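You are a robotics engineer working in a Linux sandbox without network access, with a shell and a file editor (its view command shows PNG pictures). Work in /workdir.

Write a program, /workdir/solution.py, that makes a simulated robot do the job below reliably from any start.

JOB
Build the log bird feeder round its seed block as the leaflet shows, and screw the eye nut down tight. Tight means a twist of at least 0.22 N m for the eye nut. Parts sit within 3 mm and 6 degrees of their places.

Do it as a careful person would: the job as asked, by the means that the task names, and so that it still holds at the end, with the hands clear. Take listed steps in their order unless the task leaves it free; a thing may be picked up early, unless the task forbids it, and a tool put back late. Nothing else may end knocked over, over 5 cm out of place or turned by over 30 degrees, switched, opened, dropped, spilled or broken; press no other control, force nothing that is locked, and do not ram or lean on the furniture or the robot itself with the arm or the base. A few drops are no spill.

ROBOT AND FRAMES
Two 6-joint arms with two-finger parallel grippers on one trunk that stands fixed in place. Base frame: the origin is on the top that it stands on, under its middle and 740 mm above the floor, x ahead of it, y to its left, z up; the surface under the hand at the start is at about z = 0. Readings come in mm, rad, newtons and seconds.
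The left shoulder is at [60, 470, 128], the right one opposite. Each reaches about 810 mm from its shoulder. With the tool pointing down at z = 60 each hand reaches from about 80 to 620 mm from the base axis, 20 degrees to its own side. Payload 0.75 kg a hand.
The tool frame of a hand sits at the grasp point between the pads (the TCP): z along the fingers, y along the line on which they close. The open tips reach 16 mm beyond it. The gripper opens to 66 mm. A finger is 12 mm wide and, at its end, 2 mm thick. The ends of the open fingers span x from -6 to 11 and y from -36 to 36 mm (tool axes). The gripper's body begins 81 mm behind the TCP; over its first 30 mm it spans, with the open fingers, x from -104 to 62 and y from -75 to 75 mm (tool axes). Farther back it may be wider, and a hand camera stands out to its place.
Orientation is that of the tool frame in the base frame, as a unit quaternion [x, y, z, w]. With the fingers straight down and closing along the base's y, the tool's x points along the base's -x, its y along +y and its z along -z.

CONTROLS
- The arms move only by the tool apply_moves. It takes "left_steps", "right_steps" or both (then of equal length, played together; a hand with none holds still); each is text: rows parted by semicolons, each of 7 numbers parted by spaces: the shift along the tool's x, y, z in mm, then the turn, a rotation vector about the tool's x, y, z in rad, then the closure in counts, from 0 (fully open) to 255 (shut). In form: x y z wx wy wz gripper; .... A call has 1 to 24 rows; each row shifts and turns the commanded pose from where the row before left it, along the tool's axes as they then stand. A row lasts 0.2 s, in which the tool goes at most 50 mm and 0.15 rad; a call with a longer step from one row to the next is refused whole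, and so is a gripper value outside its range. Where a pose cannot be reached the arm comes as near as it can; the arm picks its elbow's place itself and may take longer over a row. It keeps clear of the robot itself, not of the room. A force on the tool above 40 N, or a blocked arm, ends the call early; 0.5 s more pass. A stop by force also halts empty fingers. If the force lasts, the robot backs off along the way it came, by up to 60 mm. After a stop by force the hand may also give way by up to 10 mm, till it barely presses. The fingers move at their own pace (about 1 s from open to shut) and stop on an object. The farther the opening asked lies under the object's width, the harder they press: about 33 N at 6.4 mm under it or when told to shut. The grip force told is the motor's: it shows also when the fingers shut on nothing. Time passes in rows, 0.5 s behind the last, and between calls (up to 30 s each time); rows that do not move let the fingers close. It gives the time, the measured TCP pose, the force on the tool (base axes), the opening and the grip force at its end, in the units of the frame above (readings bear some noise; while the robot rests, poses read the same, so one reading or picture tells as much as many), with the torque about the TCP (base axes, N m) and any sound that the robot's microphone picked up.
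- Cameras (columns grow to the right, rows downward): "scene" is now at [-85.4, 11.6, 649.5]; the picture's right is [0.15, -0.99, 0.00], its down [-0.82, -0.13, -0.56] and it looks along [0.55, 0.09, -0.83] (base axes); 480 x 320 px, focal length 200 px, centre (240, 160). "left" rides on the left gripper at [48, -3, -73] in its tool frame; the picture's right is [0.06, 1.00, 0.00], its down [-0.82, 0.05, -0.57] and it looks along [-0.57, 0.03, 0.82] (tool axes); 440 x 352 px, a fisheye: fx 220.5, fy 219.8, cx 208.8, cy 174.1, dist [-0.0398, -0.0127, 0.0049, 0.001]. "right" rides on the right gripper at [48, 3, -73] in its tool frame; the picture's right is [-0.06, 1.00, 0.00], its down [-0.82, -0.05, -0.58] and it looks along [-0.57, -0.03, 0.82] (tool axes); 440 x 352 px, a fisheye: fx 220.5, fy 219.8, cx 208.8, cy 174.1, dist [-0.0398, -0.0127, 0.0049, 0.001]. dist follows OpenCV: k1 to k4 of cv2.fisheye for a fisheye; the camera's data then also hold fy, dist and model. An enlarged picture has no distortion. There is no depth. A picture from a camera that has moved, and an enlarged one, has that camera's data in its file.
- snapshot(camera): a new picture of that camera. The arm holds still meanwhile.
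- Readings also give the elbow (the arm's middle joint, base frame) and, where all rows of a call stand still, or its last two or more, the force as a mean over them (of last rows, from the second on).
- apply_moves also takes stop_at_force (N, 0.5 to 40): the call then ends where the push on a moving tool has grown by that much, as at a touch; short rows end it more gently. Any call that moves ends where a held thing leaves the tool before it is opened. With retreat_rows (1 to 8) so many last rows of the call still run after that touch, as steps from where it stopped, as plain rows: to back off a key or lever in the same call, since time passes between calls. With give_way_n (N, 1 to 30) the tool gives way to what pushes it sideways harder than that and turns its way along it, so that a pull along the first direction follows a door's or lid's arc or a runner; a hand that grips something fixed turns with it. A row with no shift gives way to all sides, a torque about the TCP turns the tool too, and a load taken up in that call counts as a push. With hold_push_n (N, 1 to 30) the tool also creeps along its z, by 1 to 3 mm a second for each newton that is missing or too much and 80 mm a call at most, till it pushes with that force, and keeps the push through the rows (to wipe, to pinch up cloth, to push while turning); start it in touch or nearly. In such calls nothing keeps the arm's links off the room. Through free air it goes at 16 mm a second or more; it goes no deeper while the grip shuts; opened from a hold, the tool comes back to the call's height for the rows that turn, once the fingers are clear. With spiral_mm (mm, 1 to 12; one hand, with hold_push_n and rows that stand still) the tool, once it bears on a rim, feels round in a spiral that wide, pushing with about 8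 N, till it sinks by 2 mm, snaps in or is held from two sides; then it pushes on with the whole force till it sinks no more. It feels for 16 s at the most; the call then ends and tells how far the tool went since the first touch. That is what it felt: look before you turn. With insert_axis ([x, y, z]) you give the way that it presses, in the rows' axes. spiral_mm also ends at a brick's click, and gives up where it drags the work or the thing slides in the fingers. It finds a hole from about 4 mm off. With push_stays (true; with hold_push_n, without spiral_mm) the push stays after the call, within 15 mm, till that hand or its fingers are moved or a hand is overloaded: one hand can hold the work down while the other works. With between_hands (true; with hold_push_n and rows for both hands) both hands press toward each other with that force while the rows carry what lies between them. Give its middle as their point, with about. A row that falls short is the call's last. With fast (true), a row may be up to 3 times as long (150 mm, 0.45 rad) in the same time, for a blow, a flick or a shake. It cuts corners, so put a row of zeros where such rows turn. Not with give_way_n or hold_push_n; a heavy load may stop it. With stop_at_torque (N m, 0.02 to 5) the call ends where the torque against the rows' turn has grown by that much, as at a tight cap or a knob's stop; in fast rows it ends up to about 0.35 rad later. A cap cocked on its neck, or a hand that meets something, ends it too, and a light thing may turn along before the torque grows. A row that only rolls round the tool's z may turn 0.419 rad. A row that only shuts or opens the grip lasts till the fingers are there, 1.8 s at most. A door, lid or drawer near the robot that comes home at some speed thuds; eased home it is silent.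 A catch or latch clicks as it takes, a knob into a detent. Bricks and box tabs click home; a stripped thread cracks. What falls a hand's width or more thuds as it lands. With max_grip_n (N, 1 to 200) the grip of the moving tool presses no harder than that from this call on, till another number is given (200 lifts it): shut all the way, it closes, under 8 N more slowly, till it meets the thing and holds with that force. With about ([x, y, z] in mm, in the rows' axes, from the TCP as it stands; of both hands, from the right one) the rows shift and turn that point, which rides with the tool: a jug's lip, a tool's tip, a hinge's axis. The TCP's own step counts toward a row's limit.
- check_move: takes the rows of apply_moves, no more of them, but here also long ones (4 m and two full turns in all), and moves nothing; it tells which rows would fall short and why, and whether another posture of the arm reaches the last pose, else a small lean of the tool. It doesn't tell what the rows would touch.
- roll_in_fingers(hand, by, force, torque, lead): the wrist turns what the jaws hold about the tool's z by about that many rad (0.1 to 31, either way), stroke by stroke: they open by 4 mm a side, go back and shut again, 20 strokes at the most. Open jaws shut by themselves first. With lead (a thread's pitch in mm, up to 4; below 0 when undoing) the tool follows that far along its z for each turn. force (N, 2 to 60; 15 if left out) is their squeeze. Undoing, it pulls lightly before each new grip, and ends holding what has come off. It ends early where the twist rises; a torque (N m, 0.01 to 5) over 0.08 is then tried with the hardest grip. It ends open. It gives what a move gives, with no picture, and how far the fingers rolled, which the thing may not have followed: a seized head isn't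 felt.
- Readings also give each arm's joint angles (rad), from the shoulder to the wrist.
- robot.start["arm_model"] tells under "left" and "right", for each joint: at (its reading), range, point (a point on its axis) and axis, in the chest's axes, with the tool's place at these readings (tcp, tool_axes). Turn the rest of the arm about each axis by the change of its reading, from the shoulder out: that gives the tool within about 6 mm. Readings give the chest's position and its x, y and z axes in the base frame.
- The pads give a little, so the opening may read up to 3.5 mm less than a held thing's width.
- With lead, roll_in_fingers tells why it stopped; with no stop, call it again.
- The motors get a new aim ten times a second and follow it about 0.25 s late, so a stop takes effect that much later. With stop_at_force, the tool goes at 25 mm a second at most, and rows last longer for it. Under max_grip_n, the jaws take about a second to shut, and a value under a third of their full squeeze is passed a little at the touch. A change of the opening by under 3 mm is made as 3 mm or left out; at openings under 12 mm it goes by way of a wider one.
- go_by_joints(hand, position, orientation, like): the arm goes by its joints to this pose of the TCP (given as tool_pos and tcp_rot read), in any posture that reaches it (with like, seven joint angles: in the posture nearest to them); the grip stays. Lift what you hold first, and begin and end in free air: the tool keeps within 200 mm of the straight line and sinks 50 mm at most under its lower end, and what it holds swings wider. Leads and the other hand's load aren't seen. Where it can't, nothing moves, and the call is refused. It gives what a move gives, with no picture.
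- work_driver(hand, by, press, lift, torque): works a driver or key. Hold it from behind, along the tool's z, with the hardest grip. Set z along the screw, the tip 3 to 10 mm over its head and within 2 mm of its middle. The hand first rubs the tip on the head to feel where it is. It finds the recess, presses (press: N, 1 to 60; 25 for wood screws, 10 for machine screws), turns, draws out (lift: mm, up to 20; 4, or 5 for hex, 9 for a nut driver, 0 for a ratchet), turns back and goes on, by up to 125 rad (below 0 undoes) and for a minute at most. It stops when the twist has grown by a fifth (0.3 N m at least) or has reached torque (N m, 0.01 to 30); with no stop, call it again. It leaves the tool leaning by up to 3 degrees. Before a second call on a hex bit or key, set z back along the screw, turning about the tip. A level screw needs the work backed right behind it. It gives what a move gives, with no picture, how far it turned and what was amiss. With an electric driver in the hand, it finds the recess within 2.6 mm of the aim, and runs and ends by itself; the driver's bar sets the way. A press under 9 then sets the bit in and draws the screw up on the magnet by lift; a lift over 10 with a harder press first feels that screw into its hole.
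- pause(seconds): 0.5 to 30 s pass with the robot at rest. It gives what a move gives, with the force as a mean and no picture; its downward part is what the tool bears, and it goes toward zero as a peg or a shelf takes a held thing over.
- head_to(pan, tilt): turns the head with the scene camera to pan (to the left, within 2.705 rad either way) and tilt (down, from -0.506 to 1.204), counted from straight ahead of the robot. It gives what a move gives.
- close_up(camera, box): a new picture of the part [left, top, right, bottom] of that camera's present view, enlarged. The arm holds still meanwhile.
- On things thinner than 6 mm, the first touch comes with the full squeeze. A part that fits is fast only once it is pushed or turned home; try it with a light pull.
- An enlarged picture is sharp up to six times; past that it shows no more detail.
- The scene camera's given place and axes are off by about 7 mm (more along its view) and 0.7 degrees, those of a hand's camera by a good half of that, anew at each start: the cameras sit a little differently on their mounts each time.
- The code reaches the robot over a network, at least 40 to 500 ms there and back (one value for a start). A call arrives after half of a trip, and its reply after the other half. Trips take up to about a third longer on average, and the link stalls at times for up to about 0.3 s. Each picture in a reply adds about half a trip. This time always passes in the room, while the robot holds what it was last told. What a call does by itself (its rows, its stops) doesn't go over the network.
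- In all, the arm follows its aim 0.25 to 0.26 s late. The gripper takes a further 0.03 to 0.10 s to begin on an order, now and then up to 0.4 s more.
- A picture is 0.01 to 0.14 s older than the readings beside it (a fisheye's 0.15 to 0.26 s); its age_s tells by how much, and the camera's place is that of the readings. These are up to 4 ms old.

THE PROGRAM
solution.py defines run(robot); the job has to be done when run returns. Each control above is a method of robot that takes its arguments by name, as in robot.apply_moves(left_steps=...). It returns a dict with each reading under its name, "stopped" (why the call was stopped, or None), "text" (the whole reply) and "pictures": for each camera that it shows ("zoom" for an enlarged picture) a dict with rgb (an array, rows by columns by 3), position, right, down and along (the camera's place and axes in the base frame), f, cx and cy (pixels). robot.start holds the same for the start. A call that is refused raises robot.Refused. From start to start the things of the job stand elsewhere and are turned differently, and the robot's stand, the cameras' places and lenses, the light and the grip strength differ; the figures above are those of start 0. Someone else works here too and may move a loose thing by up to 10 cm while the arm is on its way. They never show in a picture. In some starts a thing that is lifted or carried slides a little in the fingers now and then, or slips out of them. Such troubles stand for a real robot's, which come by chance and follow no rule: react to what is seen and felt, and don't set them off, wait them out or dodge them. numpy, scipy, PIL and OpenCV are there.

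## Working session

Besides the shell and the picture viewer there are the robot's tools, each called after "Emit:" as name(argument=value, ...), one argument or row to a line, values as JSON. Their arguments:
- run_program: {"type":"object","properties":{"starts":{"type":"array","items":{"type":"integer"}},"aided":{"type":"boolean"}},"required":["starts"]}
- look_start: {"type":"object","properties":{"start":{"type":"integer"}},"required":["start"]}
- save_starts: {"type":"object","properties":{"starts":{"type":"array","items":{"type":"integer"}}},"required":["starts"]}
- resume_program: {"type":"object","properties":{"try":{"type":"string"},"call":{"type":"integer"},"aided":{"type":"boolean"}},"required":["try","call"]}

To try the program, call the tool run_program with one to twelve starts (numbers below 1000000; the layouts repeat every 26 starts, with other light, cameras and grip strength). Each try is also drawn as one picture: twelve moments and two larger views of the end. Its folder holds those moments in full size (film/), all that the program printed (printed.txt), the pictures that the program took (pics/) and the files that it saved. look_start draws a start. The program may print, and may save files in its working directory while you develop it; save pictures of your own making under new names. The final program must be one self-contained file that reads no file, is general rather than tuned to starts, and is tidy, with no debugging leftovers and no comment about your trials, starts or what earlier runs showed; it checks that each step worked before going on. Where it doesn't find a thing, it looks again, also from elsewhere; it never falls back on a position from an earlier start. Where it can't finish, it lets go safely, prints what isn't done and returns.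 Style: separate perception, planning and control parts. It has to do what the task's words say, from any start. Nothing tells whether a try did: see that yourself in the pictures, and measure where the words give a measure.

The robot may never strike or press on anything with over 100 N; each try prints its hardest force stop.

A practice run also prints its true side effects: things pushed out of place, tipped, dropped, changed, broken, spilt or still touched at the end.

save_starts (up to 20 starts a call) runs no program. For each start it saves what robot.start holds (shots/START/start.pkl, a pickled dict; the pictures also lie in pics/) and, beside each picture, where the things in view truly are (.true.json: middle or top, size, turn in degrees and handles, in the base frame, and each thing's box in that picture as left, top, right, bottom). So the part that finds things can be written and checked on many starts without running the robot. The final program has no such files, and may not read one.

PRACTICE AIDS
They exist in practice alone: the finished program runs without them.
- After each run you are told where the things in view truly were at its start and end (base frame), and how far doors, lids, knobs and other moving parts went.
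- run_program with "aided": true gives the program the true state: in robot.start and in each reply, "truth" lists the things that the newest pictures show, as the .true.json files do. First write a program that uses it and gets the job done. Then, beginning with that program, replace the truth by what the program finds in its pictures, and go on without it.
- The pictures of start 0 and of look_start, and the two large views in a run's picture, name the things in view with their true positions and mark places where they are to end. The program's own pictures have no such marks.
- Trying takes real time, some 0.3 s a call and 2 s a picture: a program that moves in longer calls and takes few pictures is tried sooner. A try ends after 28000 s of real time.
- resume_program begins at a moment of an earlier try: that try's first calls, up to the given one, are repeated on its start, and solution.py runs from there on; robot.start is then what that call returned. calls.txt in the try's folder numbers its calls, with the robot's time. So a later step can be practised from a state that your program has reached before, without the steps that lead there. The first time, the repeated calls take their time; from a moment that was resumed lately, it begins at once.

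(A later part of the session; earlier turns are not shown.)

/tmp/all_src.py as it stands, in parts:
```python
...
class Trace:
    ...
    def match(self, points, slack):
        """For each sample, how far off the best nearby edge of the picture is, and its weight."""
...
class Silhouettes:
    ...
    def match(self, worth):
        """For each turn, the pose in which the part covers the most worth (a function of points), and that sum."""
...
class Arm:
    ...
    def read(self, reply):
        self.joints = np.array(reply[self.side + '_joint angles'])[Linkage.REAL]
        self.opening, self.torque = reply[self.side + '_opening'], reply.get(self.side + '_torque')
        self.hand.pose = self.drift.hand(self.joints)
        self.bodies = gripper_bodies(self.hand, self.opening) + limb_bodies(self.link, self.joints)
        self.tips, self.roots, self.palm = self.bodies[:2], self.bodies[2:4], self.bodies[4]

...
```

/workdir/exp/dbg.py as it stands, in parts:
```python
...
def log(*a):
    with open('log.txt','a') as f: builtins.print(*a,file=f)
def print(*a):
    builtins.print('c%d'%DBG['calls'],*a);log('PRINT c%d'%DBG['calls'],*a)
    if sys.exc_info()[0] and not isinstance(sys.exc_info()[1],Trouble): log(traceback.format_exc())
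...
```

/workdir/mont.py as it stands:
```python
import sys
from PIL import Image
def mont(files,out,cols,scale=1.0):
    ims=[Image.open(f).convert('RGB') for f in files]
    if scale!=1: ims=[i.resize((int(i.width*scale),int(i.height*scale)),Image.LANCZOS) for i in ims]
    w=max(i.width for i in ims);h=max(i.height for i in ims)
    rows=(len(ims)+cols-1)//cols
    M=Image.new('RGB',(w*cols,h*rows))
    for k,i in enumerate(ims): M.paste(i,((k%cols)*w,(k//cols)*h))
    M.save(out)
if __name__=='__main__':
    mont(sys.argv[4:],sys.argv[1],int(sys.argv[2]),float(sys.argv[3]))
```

```bash
cd /workdir && awk '/stage 2 try 1/{f=1} f' runs/048_start190/log.txt | grep -v misfit | cut -c1-250 | sed -n 1,62p
```

```text
CP 496 stage 2 try 1 t 880 real 1279
explore collar [578.8 297.9  22.7] left [ 569.4  286.7   90.2 -140.    14.9 -179.8]
  L101 c502 l share 0.62/1006 0.31/432 hand [-0.2  0.2  0.6  0.  -0.3  0.1] tgt [ 2.8 -1.  -2.5 -2.7  4.  -2.6] fl [0. 0. 0.] Terr [-8.4 -5.2  4.5] yaw 6 tilt 101/0  slide 0.04 BEST [ 0.5  0.4 -1.2 -0.   0.7 -0.6] 0.33
  L102 c503 l share 0.95/454 hand [-0.1  0.  -0.2  0.  -0.   0. ] fl [0. 0. 0.]  
  L103 c506 l share 0.86/1024 0.85/432 hand [-0.3  0.  -0.5  0.   0.   0. ] tgt [-0.8 -0.5  1.5  0.2 -0.1 -0.1] fl [0. 0. 0.] Terr [-1.6 -0.3  0.6] yaw -76 tilt 0/0  slide 0.02 BEST [ 0.   0.  -0.  -0.   0.  -0.5] 0.86
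  -> [(array([ 588.2,  301.9,   12.1, -138.4,    0.2,   -0. ]), np.True_)]
perch [ 588.2  301.9   12.1 -138.4    0.2   -0. ]
  L104 c510 l share 0.82/1442 0.67/382 hand [ 0.1  0.8 -0.1  0.4 -0.4  0.2] tgt [ 0.5  0.7 -0.2 -0.   0.   0. ] fl [0.2 0.7 0. ] Terr [-1.  -0.3  0.4] yaw -76 tilt 0/0  slide 0.01
  grip left 25.8 2.7
  L105 c518 l share 0.80/1320 0.81/804 0.42/140 hand [-0.3  0.1 -0.2 -0.1 -0.  -0.1] held [ 1.2 -1.5  1.1 -1.1 -1.  -0.8] tgt [ 0.3 -0.   0.  -0.   0.   0. ] fl [ 1.  -0.4  0.2]   slide 0.05[-0.  -0.   3.9 12.  -0.3  0. ] BEST [ 0.3 -0.1 -0.1  0.   0
take collar cost 2.0 left [509.4 212.9  18.2   0.    0.    0. ] [ 512.6  221.7   28.8 -110.   -35.  -180. ] w 27.0
  L106 c525 l share 0.81/1727 0.73/397 hand [ 0.5  0.3  0.3 -0.1 -0.   0.3] tgt [ 0.8  0.7  0.7 -0.  -0.  -0. ] fl [-0.3  0.1 -0. ] Terr [-0.6  0.7  0.3] yaw -89 tilt 0/0  slide 0.03
  grip left 26.5 14.1
  L107 c535 l share 0.71/4778 0.64/173 hand [-0.4 -0.7  0.7 -0.4 -0.1 -0.1] held [ 1.7 -0.4 -2.6  0.1 16.9  0. ] fl [-0.  -0.8 -0.1] Terr [-2.6 -0.6  4. ] yaw -89 tilt 17/0  slide 0.16[ -0.3   0.1   4.6  -2.  -11.8   0.2] BEST [ -0.8   0.1   3.2  -2.
PRINT c535 Trouble: there is no room for the left hand
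CP 535 stage 2 try 2 t 953 real 1380
survey c 537
loor[488,39,1,-90,0,0] | rack[509,-259,0,-180,0,0] | flet[324,63,0,2,0,0] | tray[512,304,0,-1,0,0] |  nut?[578,399,21,-136,-2,-98]
put down [353.8 450.5  12.9  33.5   0.6  -1.7]
  L108 c545 l share 0.78/458 0.48/185 hand [-1.8  1.  -0.3  0.1  0.1  0.1] held [-0.6  0.   0.8  0.1  1.3  0. ] fl [0. 0. 0.] Terr [-2.3  2.3  3. ] yaw -89 tilt 3/15  slide 0.03
CP 548 stage 2 try 3 t 979 real 1426
explore collar [353.7 450.7  17.4] left [336.9 448.8  86.9 179.9  15.3 180. ]
  L109 c552 l share 0.47/1062 0.04/431 hand [ 0.8 -0.2  1.1 -0.2  0.1  0.1] tgt [-2.7  0.4 -5.9  1.5  0.3 23.9] fl [0. 0. 0.] Terr [-4.9  1.   6.5] yaw -61 tilt 1/0  slide 0.34[-6.  0.  0.  0. -0. 12.] BEST [-3.4  1.7 -5.6  1.6  0.4 23.9] 0.73
  -> [(array([351.1, 451. ,   7. ,  57.4,  -0.3,  -0.5]), np.True_)]
perch [351.1 451.    7.   57.4  -0.3  -0.5]
  L110 c557 l share 0.52/757 0.17/436 hand [-0.   0.7 -0.4  0.   0.1 -0. ] tgt [ 5.5 -1.4 -2.6  0.3  0.4 40.4] fl [0. 0. 0.] Terr [ 0.7 -0.4  3.9] yaw -20 tilt 0/0  slide 0.47[ 5.9 -2.6  0.   0.  -0.  48. ] BEST [ 4.3 -0.5 -3.7 -0.4  6.4 40.3] 0.88
  L111 c560 l share 0.95/831 0.91/415 hand [-0.1  0.1  1.2  0.   0.   0. ] tgt [-0.9  1.4 -2.8 -0.5  0.  -0.2] fl [0. 0. 0.] Terr [-0.2  1.   1.1] yaw -20 tilt 0/0  slide 0.05[0. 0. 0. 0. 0. 6.] BEST [-0.1  0.  -0.2 -0.   0.1 -0. ] 0.91
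  grip left 36.5 3.0
PRINT c564 Trouble: the fingers have not closed on the collar
CP 564 stage 2 try 4 t 1009 real 1460
survey c 567
loor[488,39,1,-90,0,0] | rack[509,-259,0,-180,0,0] | flet[324,63,0,2,0,0] | tray[512,304,0,-1,0,0] | llar?[356,451,2,98,0,0] |  nut?[578,399,21,-136,-2,-98]
explore collar [355.7 451.    6. ] left [ 362.   465.7   69.6   59.9   15.6 -179.7]
  L112 c578 l share 0.73/645 0.63/436 hand [-0.3  0.   0.3 -0.   0.1  0.1] tgt [-0.2  0.7 -0.7 -0.1 -0.1 -0.2] fl [0. 0. 0.] Terr [-0.4  1.7  0.3] yaw -21 tilt 0/0  slide 0.05 BEST [-0.  -0.  -0.  -0.   0.  -0.1] 0.62
  L113 c579 l share 0.98/192 hand [-0.1  0.  -0.1 -0.   0.   0. ] fl [0. 0. 0.]  
  L114 c582 l share 0.72/648 0.61/439 hand [-0.5 -0.  -0.4 -0.   0.1  0. ] tgt [ 0.4  0.4  0.8  0.4 -0.4 -0.5] fl [0. 0. 0.] Terr [-0.4  1.7  0.4] yaw -49 tilt 0/0  slide 0.00 BEST [ 0.   0.   0.1  0.1 -0.  -0.3] 0.61
  -> [(array([355.5, 451.7,   1. ,  69.6,   0.2,   0. ]), np.True_)]
perch [355.5 451.7   1.   69.6   0.2   0. ]
  L115 c587 l share 0.82/615 0.76/393 hand [-0.8  0.1  0.  -0.   0.1  0.1] tgt [-1.2 -0.3 -0.2  0.4  0.1 -0.2] fl [0. 0. 0.] Terr [-1.6  1.4  0.2] yaw -49 tilt 0/0  slide 0.07[ 0.  0.  0.  0. -0. -6.] BEST [ 0.   0.  -0.   0.1 -0.1 -0.1] 0.76
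  grip left 33.0 4.3
PRINT c591 Trouble: the fingers have not closed on the collar
CP 591 stage 2 try 5 t 1057 real 1517
survey c 595
loor[488,39,1,-90,0,0] | rack[509,-259,0,-180,0,0] | flet[324,63,0,2,0,0] | tray[512,304,0,-1,0,0] |  nut?[578,399,21,-136,-2,-98] | llar?[354,451,1,69,0,0]
explore collar [354.3 451.4   5.3] left [368.9 445.4  68.7 -39.8  15.5 179.3]
  L116 c606 l share 0.93/778 0.87/438 hand [ 0.1  0.5  0.   0.  -0.   0. ] tgt [ 1.2 -0.5  0.2 -0.3 -0.  -1.4] fl [0. 0. 0.] Terr [-0.3  1.   0.3] yaw -50 tilt 0/0  slide 0.08[ 0. -0.  0.  0.  0.  6.] BEST [ 0.  -0.  -0.  -0.  -0.  -0.8] 0.87
  -> [(array([355.5, 450.9,   1. ,  68. ,   0.2,   0.1]), np.True_)]
perch [355.5 450.9   1.   68.    0.2   0.1]
  L117 c612 l share 0.75/771 0.71/380 hand [0.5 0.  0.2 0.1 0.1 0. ] tgt [-0.1  0.4 -0.4  0.6 -0.8 -0. ] fl [-0.   0.2 -0. ] Terr [-0.5  1.1 -0.1] yaw -50 tilt 1/0  slide 0.04
  grip left 35.5 3.2
PRINT c616 Trouble: the fingers have not closed on the collar
CP 616 stage 2 try 6 t 1105 real 1566
survey c 621
loor[488,39,1,-90,0,0] | rack[509,-259,0,-180,0,0] | flet[324,63,0,2,0,0] | tray[512,304,0,-1,0,0] |  nut?[578,399,21,-136,-2,-98] | llar?[355,451,1,68,-1,0]
explore collar [355.3 451.3   5.1] left [ 350.8  467.4   69.6  100.2   15.  -179.6]
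  L118 c631 l share 0.66/2142 0.56/440 hand [ 0.1  0.2  0.  -0.2  0.   0. ] tgt [-0.2  0.2  0.2 -0.8  0.5  0.1] fl [0.9 0.  0. ] Terr [-1.6  1.6  0.1] yaw -50 tilt 0/0  slide 0.01 BEST [-0.  -0.   0.  -0.1  0.   0. ] 0.56
  L119 c632 l share 0.70/1619 hand [ 0.1  0.  -0.2  0.   0.  -0. ] fl [ 0.4 -0.3  0. ]  
  L120 c635 l share 0.60/2146 0.30/439 hand [-0.8  0.1 -0.2  0.   0.1  0. ] tgt [ 0.1 -1.5 -3.6  4.9  1.3  0.8] fl [-0.3  0.1  0. ] Terr [-3.4 10.7  3.5] yaw 73 tilt 100/0  slide 0.00 BEST [ 0.1 -0.8 -1.9  1.   0.3  0.6] 0.37
  -> []
survey c 636
loor[488,39,1,-90,0,0] | rack[509,-259,0,-180,0,0] | flet[324,63,0,2,0,0] | tray[512,304,0,-1,0,0] |  nut?[578,399,21,-136,-2,-98] | llar?[355,452,0,-110,0,0]
explore collar [355.4 451.7   4.5] left [ 351.3  435.4   69.2 -120.2   14.8  179.7]
```

```bash
cd /workdir && sed -n 186,238p runs/048_start188/log.txt | cut -c1-270
```

```text
CP 369 stage 6 try 1 t 682 real 948
take log cost 7.4 right [ 377.3 -121.4   10.9  -81.5   -0.    -1. ] [ 375.2 -106.2   21.9  -81.5   -0.   179. ] w 22.0
  L74 c372 r share 0.77/1398 0.94/451 hand [-0.2 -0.2  0.1  0.   0.3  0. ] tgt [-0.3 -0.1  0.6 -0.3 -0.9 -0.1] fl [ 0.2 -0.3  0. ] Terr [ 0.8 -0.8 -0.2] yaw -0 tilt 0/0  slide 0.00
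  grip right 20.8 18.4
hand-over [356.5 -24.8 142.4  70.4 -55.3  18.2] cost 5.7 w 22.0
  L75 c381 r share 0.69/2462 0.78/590 hand [ 0.1 -0.3 -0.7 -0.1  0.1 -0.1] held [-0.3 -0.6  0.6  0.4 -0.   0.3] fl [-0.2  0.2 -0.1] Terr [ 1.7 -0.7 -0.1] yaw -0 tilt 57/57  BEST [-0.  0. -0. -0.  0.  0.] 0.79 slide 0.01
  L76 c386 l share 0.69/2973 0.77/1010 hand [ 0.2 -0.2  0.4 -0.2  0.1 -0.1] tgt [ 0.  -0.1  0.4 -0.1 -0.   0.1] fl [ 0.2 -0.2  0.1] Terr [ 1.1 -0.9 -0.1] yaw 0 tilt 57/57  BEST [0. 0. 0. 0. 0. 0.] 0.77 slide 0.11[ 2.7 15.7  7.3  0.  -0.   0. ] BEST [ 0. -0.  0.  0.  0. 
  L77 c389 l share 0.69/2886 0.81/1005 hand [ 0.5 -0.2  0.1 -0.  -0.   0. ] tgt [-0.5  0.3 -0.1 -0.   0.1  0.1] fl [ 0.4 -0.5 -0.1] Terr [ 1.1 -1.1  0.4] yaw 0 tilt 57/57  BEST [ 0.  0.  0. -0. -0. -0.] 0.81 slide 0.05[ 0.3  2.4  0.6 -5.9  0.5  1.1] BEST [-0. -0.  0.  0
PRINT c389 Trouble: there is no room for the left hand
CP 389 stage 6 try 2 t 727 real 1014
survey c 395
rack[518,-212,0,180,0,0] | loor[464,79,0,83,0,0] | flet[319,134,0,2,0,0] | able[461,226,26,1,0,0] | able[461,271,26,1,0,0] | roof[462,433,84,85,0,0] | llar?[609,355,11,116,0,1] | tray[505,357,0,1,0,0] |  nut?[591,417,12,88,0,0]
hand-over [367.4  -1.8 188.   45.9 -57.4  53.6] cost 6.2 w 22.0
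  L78 c404 r share 0.60/2459 0.84/589 hand [-0.   0.3 -0.5 -0.   0.1  0. ] held [-0.1 -0.   0.2  0.2 -0.   0. ] fl [ 0.3  0.1 -0.1] Terr [ 0.4 -0.9  0.2] yaw -1 tilt 70/70  BEST [-0.  0. -0. -0.  0.  0.] 0.84 slide 0.07[ -6.8   3.3 -13.    0.    0.   -0. ] BEST [-0.   0
  L79 c409 l share 0.61/3432 0.81/1032 hand [ 0.1 -0.  -1.   0.1  0.  -0.1] tgt [ 0.5 -0.5  1.   0.1 -0.2  0. ] fl [-0.2 -0.1 -0. ] Terr [ 0.8 -0.8 -0.4] yaw -0 tilt 71/70  BEST [-0.  0. -0. -0.  0.  0.] 0.81 slide 0.00
  L80 c412 l share 0.61/3386 0.80/1010 hand [-0.2 -0.1  0.7 -0.1 -0.  -0.1] tgt [ 0.2 -0.1 -0.6  0.1  0.1  0.1] fl [0.6 0.3 0.1] Terr [ 0.6 -0.8 -0.3] yaw -1 tilt 71/70  BEST [ 0. -0.  0.  0.  0. -0.] 0.80 slide 0.01
  grip left 20.8 18.7
  L81 c423 l share 0.53/2467 0.70/577 hand [-0.6  0.7  2.2 -0.5 -0.2  0.1] held [ 0.4  0.6  0.5 -1.   0.4  0.4] fl [ 1.2  0.4 -0.4] Terr [-2.4  0.1  2.7] yaw 1 tilt 179/179  BEST [ 0.  0. -0.  0. -0. -0.] 0.68 slide 0.13[-1.3  0.2  2.7  0.   0.   0. ] BEST [ 0.   0.  -0
  L82 c425 l share 0.46/2311 0.56/587 hand [ 0.  -0.1 -0.4 -0.1 -0.1  0. ] held [-0.3  0.1 -0.9 -1.7 -2.2  0.9] fl [-0.7 -0.4 -0.3] Terr [-1.9  0.5  1.9] yaw 0 tilt 177/178  BEST [-0.   0.   0.1  0.5 -0.1  0. ] 0.55 slide 0.12[-18.2   2.5  -0.6   0.8   5.9  -0.1] BEST [
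    misfit align [[0.4, 1.4, 8.5], [0.4, 0.8, 5.3]]
  L83 c429 l share 0.47/2370 0.55/597 hand [-0.1  0.7 -0.   0.  -0.  -0. ] held [-0.5 -0.1 -1.   0.4 -2.7 -0.3] fl [-0.2 -0.2 -0.1] Terr [-2.6  1.2  2.6] yaw 1 tilt 177/178  BEST [-0.  -0.   0.1 -0.2  0.   0. ] 0.57 slide 0.06[-3.3  0.6  3.3  0.8  5.9 -0.3] BEST [-0.1 -
    misfit align [[-0.3, 1.1, 10.8], [-0.3, 0.4, 6.5]]
  L84 c437 l share 0.49/2428 0.58/600 hand [ 0.  -0.1 -0.2 -0.1 -0.  -0. ] held [-0.  -0.  -0.2 -0.  -0.5  0. ] fl [-0.4 -0.4  0.4] Terr [-1.3  1.1  1.7] yaw 1 tilt 179/180  BEST [ 0. -0. -0.  0. -0.  0.] 0.59 slide 0.10[-10.5   1.3  -6.3  -1.8 -11.9   0.5] BEST [-0.  0
    misfit align [[0.9, 0.4, 9.2], [1.0, 1.0, 8.1]]
  L85 c440 l share 0.48/2466 0.59/600 hand [-0.   0.   0.2 -0.1 -0.  -0. ] held [-0.   0.  -0.  -0.  -0.2  0. ] fl [-0.5  0.2  0.2] Terr [-0.4  1.6  1.7] yaw 1 tilt 180/180  BEST [ 0. -0.  0. -0.  0.  0.] 0.59 slide 0.12[-9.4  1.1 -4.7 -0.9 -5.9  0.3] BEST [-0.  0. -0. 
    misfit align [[0.8, -1.1, 7.9], [0.9, -0.5, 7.4]]
  L86 c442 l share 0.49/2456 0.58/601 hand [-0.1  0.1  0.   0.  -0.  -0. ] held [ 0.  -0.  -0.1  0.2 -0.3 -0.1] fl [-0.   0.1  0.1] Terr [-1.1  1.8  2. ] yaw -0 tilt 180/180  BEST [-0.   0.   0.   0.1  0.   0. ] 0.58 slide 0.10[-18.    2.7   6.1   0.    0.   -0. ] BEST 
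    misfit align [[0.2, 0.3, 9.3], [0.2, 0.4, 8.7]]
    misfit sink [[0.4, 0.0, 9.3], [0.4, 0.2, 8.7]]
    dip 11.0 moved [ 0.9 -0.7 -5.3]
    misfit sink [[1.3, -0.6, 3.5], [1.3, -0.5, 3.5]]
    misfit sink [[1.3, -0.6, 3.5], [1.3, -0.5, 3.5]]
    dip 8.5 moved [ 1.4 -1.  -4.7]
    misfit sink [[2.6, -1.6, -1.4], [2.7, -1.4, -1.1]]
  L87 c448 l share 0.53/2896 0.65/491 hand [-0.2  0.2 -0.  -0.   0.2  0. ] tgt [-3.  -1.1  3.   0.6 -7.9  2.3] fl [ 0.2 -0.1  0.2] Terr [-0.6  1.6  3. ] yaw 0 tilt 172/172  BEST [-0.2  0.   0.3  0.4 -0.1  0.1] 0.64 slide 0.00
    judged log False 0.64 1.63 [-1.4  2.9  3.  -7.7 -1.6  2.1] SEAT Terr [2.5 2.7 0. ] yaw -2 tilt 180/172
CP 448 stage 5 try 1 t 839 real 1222
check log
  L88 c451 l share 0.57/3829 0.66/440 hand [-0.1 -0.2  0.  -0.2  0.1  0.1] tgt [-1.8 -2.7 -0.5  0.2 -4.4  0.3] fl [-0.5  0.  -0.3] Terr [ 1.1 -0.  -0.5] yaw -1 tilt 175/172  BEST [ 0.   0.   0.   0.1 -0.   0. ] 0.66 slide 0.00
    judged log False 0.66 1.12 [-2.8  1.1 -0.5 -4.4 -0.8  0.6] SEAT Terr [2.5 2.6 0. ] yaw -2 tilt 180/172
  L89 c454 l share 0.54/3609 0.60/410 hand [-0.   0.  -0.3 -0.  -0.   0. ] tgt [-0.3 -2.3  0.5  0.6 -2.2 -0.5] fl [ 0.1 -0.5 -0.1] Terr [2.1 0.8 0.5] yaw -2 tilt 178/172  BEST [-0.  0.  0.  0.  0. -0.] 0.59 slide 0.01
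    judged log True 0.59 0.68 [-1.8  0.2  0.5 -2.1 -0.9 -0.4] SEAT Terr [2.5 2.6 0. ] yaw -2 tilt 180/172
take gable cost 0.7 left [460.5 270.6  26.1   0.6   0.2   0.2] [ 452.7  270.4   56.5    0.5  -35.8 -179.8] w 12.0
  L90 c459 l share 0.73/2416 0.85/791 hand [ 0.3  0.6 -0.   0.1  0.   0.1] tgt [-0.  -0.2 -0.  -0.1  0.  -0.1] fl [-0.5 -0.   0.1] Terr [-0.1  1.5 -0.6] yaw 0 tilt 0/0  slide 0.00
  grip left 11.0 19.4
  L91 c470 l share 0.63/2354 0.83/818 hand [ 0.  -0.4  0.1  0.1 -0.  -0. ] held [ 0.6  2.  -0.4 -0.2  0.3  0.1] fl [0.6 0.  0.2] Terr [0.1 0.7 1. ] yaw -0 tilt 0/1  BEST [-0.  0.  0.  0.  0. -0.] 0.84 slide 0.00
  L92 c472 l share 0.59/2453 0.82/829 hand [-0.4 -0.  -0.1 -0.  -0.  -0. ] held [-0.   0.2  0.1 -0.2  0.  -0.2] fl [-0.3  0.1  0.1] Terr [ 0.9 -0.3 -0.3] yaw -0 tilt 0/1  BEST [-0. -0. -0.  0.  0.  0.] 0.82 slide 0.00
    misfit align [[-0.6, 0.3, 8.2], [-0.9, 0.4, 8.2]]
    misfit sink [[-0.4, 0.2, 8.2], [-0.8, 0.3, 8.2]]
    dip 10.2 moved [-3.  -2.6 -8.2]
    misfit sink [[-3.9, -2.1, 0.2], [-4.6, -2.0, -0.3]]
  L93 c481 l share 0.52/2465 0.19/427 hand [ 0.3 -0.4 -0.2 -0.1  0.1  0. ] tgt [-17.3 -20.9  -0.6   2.9  -0.8  28.7] fl [ 0.5  0.3 -0.1] Terr [ 46.   81.9 114.9] yaw 16 tilt 3/90  BEST [ 0.3  0.5 -0.5  0.9 -0.6  0.4] 0.23 slide 0.19[-18.3 -23.9  -0.    0.    0.   24. ] 
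    judged gable False 0.28 10.27 [-23.4  14.9  -0.5  -0.4  -3.   28.8] SEAT Terr [ 63.8 104.2 115.5] yaw -13 tilt 0/90
```

```bash
cd /workdir/runs/048_start190 && ls L106* L107* L108*; python3 ../../mont.py /tmp/m.png 2 1.0 L106_0.jpg L107_0.jpg L107_1.jpg L108_0.jpg; grep -E '^  L107 ' log.txt | cut -c100-420
```

```text
L106_0.jpg
L106_1.jpg
L107_0.jpg
L107_1.jpg
L108_0.jpg
.1 16.9  0. ] fl [-0.  -0.8 -0.1] Terr [-2.6 -0.6  4. ] yaw -89 tilt 17/0  slide 0.16[ -0.3   0.1   4.6  -2.  -11.8   0.2] BEST [ -0.8   0.1   3.2  -2.6 -15.9   0.3] 0.56
```

View /tmp/m.png

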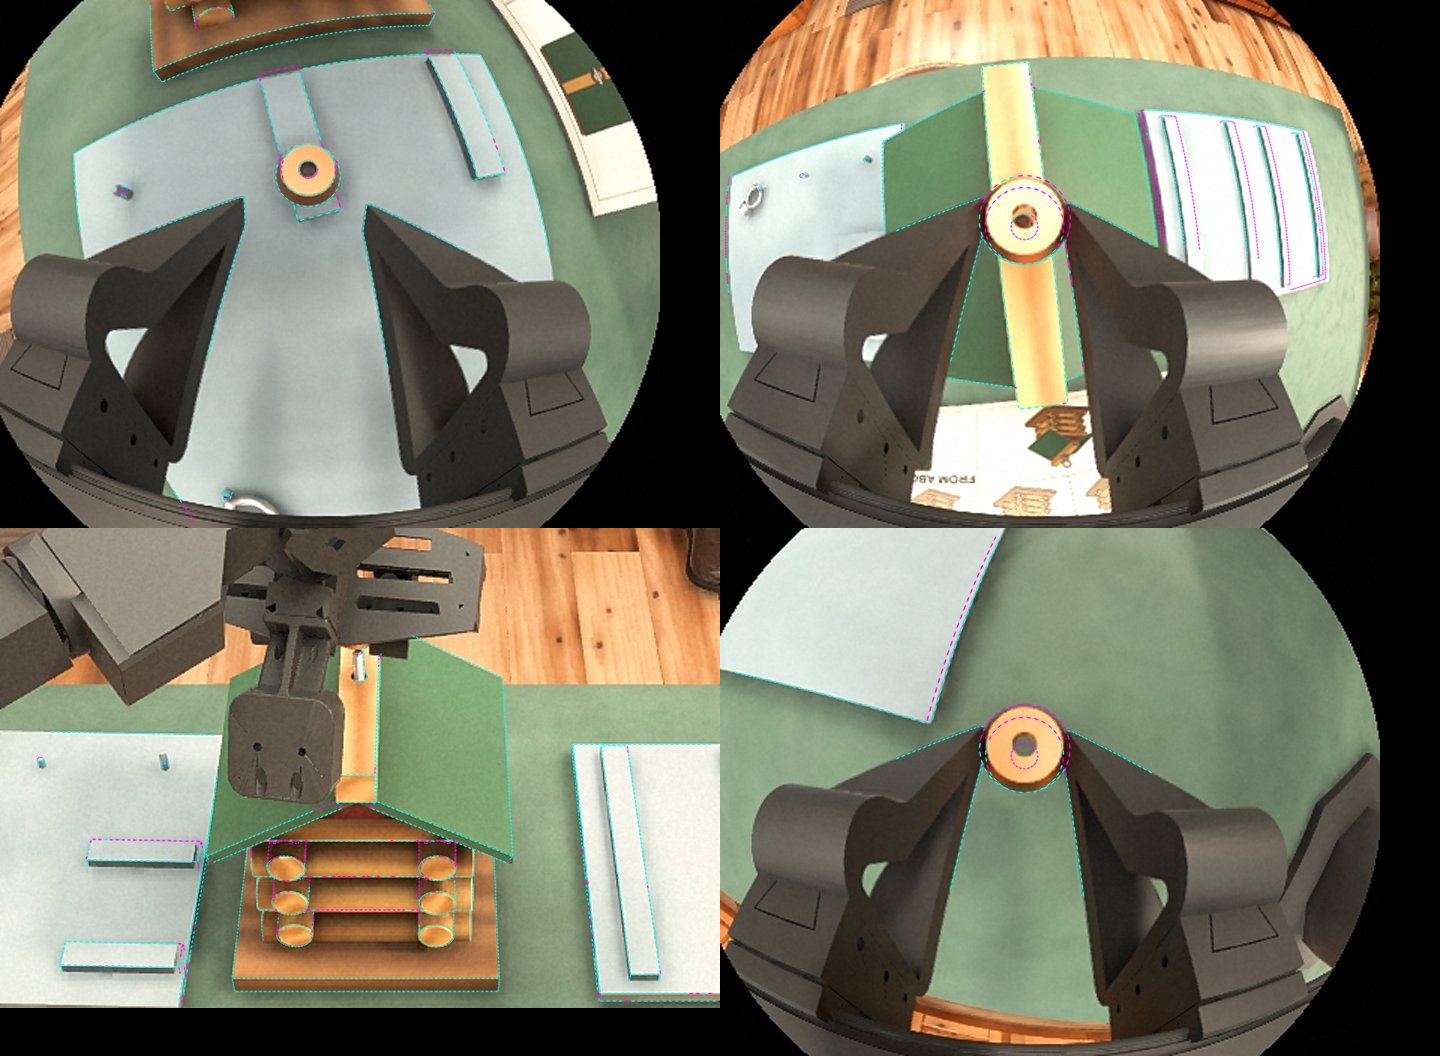

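```bash
cd /workdir/runs/048_start188 && python3 ../../mont.py /tmp/m.png 2 1.0 L081_0.jpg L086_0.jpg L087_0.jpg L089_0.jpg; cd ../..; cat > t80.py <<'E'
import re,glob,sys,numpy as np
R=[]
for f in sorted(glob.glob('runs/04[5678]_*/log.txt')):
    L=open(f).read().split('\n');kind=None
    for l in L:
        if l.startswith('take '): kind=l.split(' cost')[0][5:]
        m=re.match(r'  L(\d+) c\d+ (\w) share ([\d.]+)/(\d+) ([\d.]+)/(\d+) hand .*held .*Terr \[([^\]]*)\]',l)
        if m and kind=='log':
            e=np.array(m[7].split(),float);R.append((float(m[3]),float(m[5]),np.linalg.norm(e[:2]),abs(e[2]),f[5:17],m[1]))
a=np.array([r[:4] for r in R]);print(len(a))
for col,name in ((0,'all'),(1,'held')):
  for lo,hi in ((0,.45),(.45,.5),(.5,.55),(.55,.6),(.6,.65),(.65,.7),(.7,.75),(.75,.8),(.8,1)):
    s=a[(a[:,col]>=lo)&(a[:,col]<hi)]
    if len(s): print(name,lo,hi,len(s),'xy med %.1f p90 %.1f >3.5: %d'%(np.median(s[:,2]),np.percentile(s[:,2],90),(s[:,2]>3.5).sum()),'z med %.1f p90 %.1f'%(np.median(s[:,3]),np.percentile(s[:,3],90)))
E
python3 t80.py
```

```text
1007
all 0 0.45 6 xy med 9.7 p90 29.0 >3.5: 5 z med 20.7 p90 26.9
all 0.45 0.5 12 xy med 2.5 p90 32.3 >3.5: 4 z med 6.5 p90 22.1
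all 0.5 0.55 10 xy med 1.8 p90 7.7 >3.5: 4 z med 1.3 p90 3.4
all 0.55 0.6 54 xy med 1.2 p90 6.0 >3.5: 12 z med 0.7 p90 5.6
all 0.6 0.65 126 xy med 1.0 p90 2.2 >3.5: 5 z med 0.5 p90 1.5
all 0.65 0.7 259 xy med 0.9 p90 1.9 >3.5: 11 z med 0.4 p90 1.1
all 0.7 0.75 304 xy med 0.8 p90 1.6 >3.5: 2 z med 0.4 p90 1.1
all 0.75 0.8 189 xy med 0.7 p90 1.4 >3.5: 0 z med 0.4 p90 1.0
all 0.8 1 47 xy med 1.0 p90 2.1 >3.5: 0 z med 0.4 p90 1.3
held 0 0.45 26 xy med 22.4 p90 54.4 >3.5: 19 z med 9.9 p90 24.0
held 0.45 0.5 16 xy med 0.9 p90 7.4 >3.5: 2 z med 0.5 p90 1.5
held 0.5 0.55 55 xy med 1.2 p90 5.8 >3.5: 13 z med 0.6 p90 5.1
held 0.55 0.6 91 xy med 0.8 p90 2.3 >3.5: 7 z med 0.4 p90 1.7
held 0.6 0.65 161 xy med 0.8 p90 1.9 >3.5: 0 z med 0.4 p90 1.3
held 0.65 0.7 205 xy med 0.8 p90 1.8 >3.5: 1 z med 0.4 p90 1.1
held 0.7 0.75 192 xy med 0.8 p90 1.5 >3.5: 0 z med 0.4 p90 1.1
held 0.75 0.8 148 xy med 0.9 p90 1.6 >3.5: 0 z med 0.4 p90 1.2
held 0.8 1 113 xy med 0.9 p90 1.8 >3.5: 1 z med 0.5 p90 1.3
```

View /tmp/m.png

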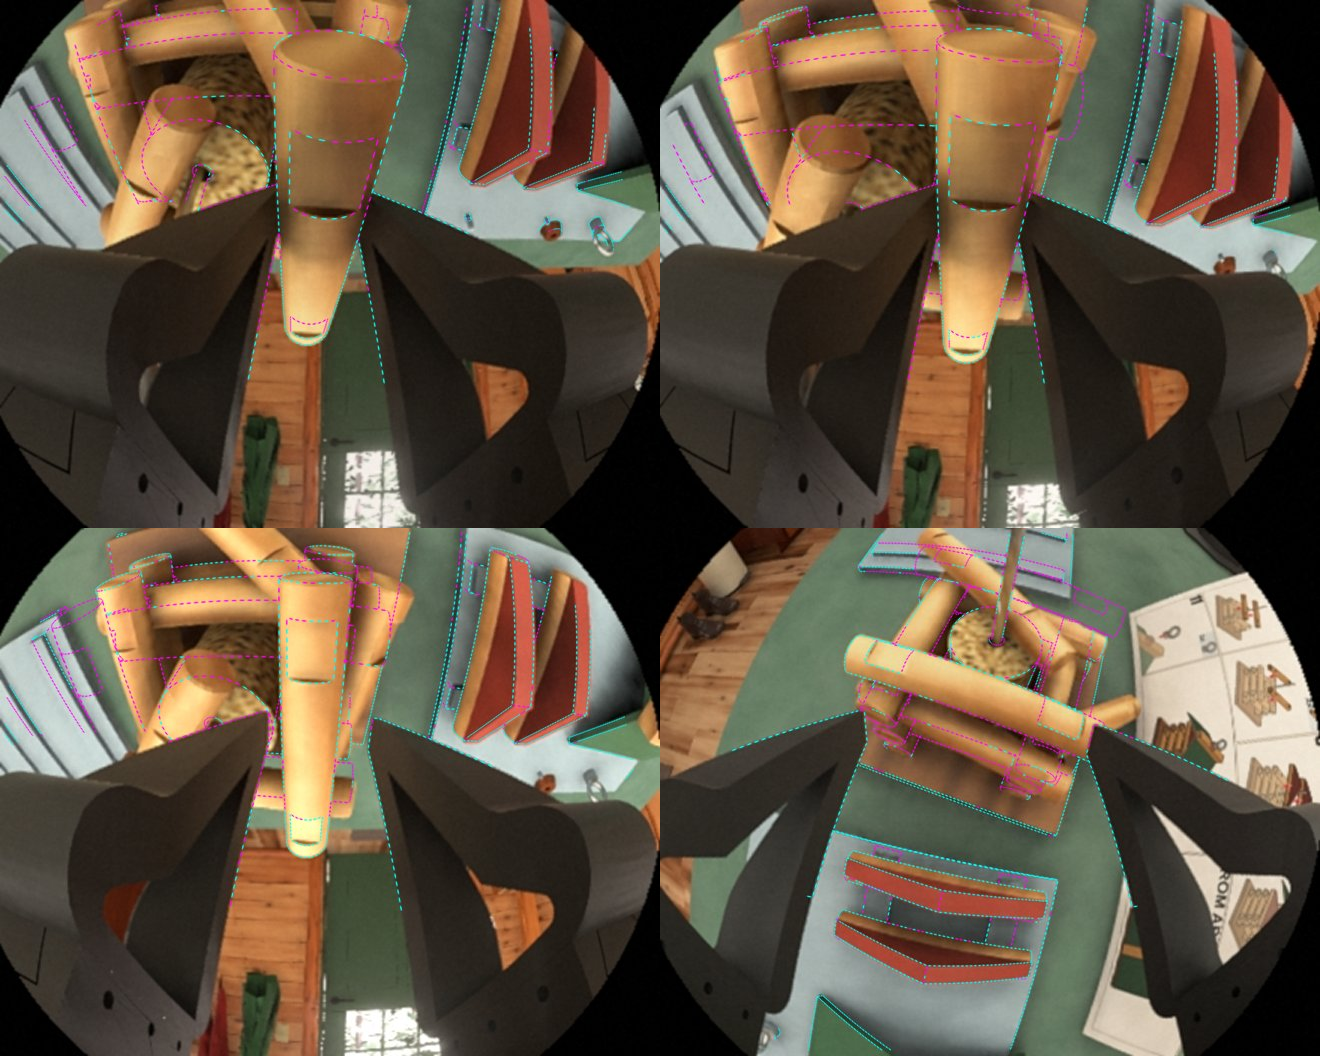

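```bash
cd /workdir && cat calls.py | head -30; python3 calls.py 048_start188 386 404 2>&1 | cut -c1-220 | head -40; cd runs/048_start188; python3 ../../mont.py /tmp/m.png 2 1.0 L077_0.jpg L077_1.jpg L078_0.jpg; ls S0*; grep -n '!!' log.txt | cut -c1-200 | head -5
```

```text
import pickle,sys,numpy as np
f=open(f'/workdir/runs/{sys.argv[1]}/replies.pkl','rb');a,b=int(sys.argv[2]),int(sys.argv[3])
while 1:
    try:n,c,k,r=pickle.load(f)
    except EOFError:break
    if a<=n<=b:
        s='left' if 'left_steps' in k or k.get('hand')=='left' else 'right'
        if c in('snapshot','close_up'): print(n,c,k['camera']);continue
        print(n,c[:5],s[0],len(k.get(s+'_steps','').split(';')),r.get(s+'_tool_pos'),r.get(s+'_opening'),'F',np.round(r.get(s+'_contact_force',0)),'q',np.round(np.array(r.get(s+'_joint angles'))[[0,1,3,4,5,6]],2) if len(sys.argv)>4 else '',(r.get('stopped') or '')[:70],[l for l in r['text'].split('\n') if 'heard' in l.lower()] or '')
386 snapshot right
387 apply l 3 [374.2, 46.7, 154.2] 31.8 F [-5.  5.  0.] q   
388 snapshot left
389 snapshot right
390 apply l 7 [372.3, 63.7, 149.3] 31.8 F [ 9. -8. -6.] q   
391 apply l 7 [371.6, 80.1, 146.9] 31.8 F [ 7. -7. -5.] q   
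392 apply l 24 [314.6, 351.9, 250.7] 31.8 F [ 2. -1. -6.] q   
393 apply l 6 [288.4, 475.5, 291.8] 31.8 F [ 1.  0. -7.] q   
394 apply r 24 [313.2, -446.1, 281.7] 20.8 F [ 0.  0. -7.] q   
395 apply r 4 [293.0, -478.9, 295.0] 20.8 F [ 1.  1. -8.] q   
396 close_up scene
397 close_up scene
398 close_up scene
399 close_up scene
400 close_up scene
401 close_up scene
402 apply r 24 [358.9, -63.4, 190.4] 20.8 F [-10.  -8.  -0.] q   
403 apply r 5 [352.0, -14.5, 167.2] 20.8 F [-8. -8.  0.] q   
404 snapshot right
S0026.jpg
S0401.jpg
S0590.jpg
S0637.jpg
S0749.jpg
S0789.jpg
S0897.jpg
S0999.jpg
580:  !! 1058 apply_moves None | 
615:  !! 1152 apply_moves stopped in row 2 (left hand): the force on the tool passed its limit at 40 N (the readings are from after the stop); the commanded pose is now the measured one | stops so far
```

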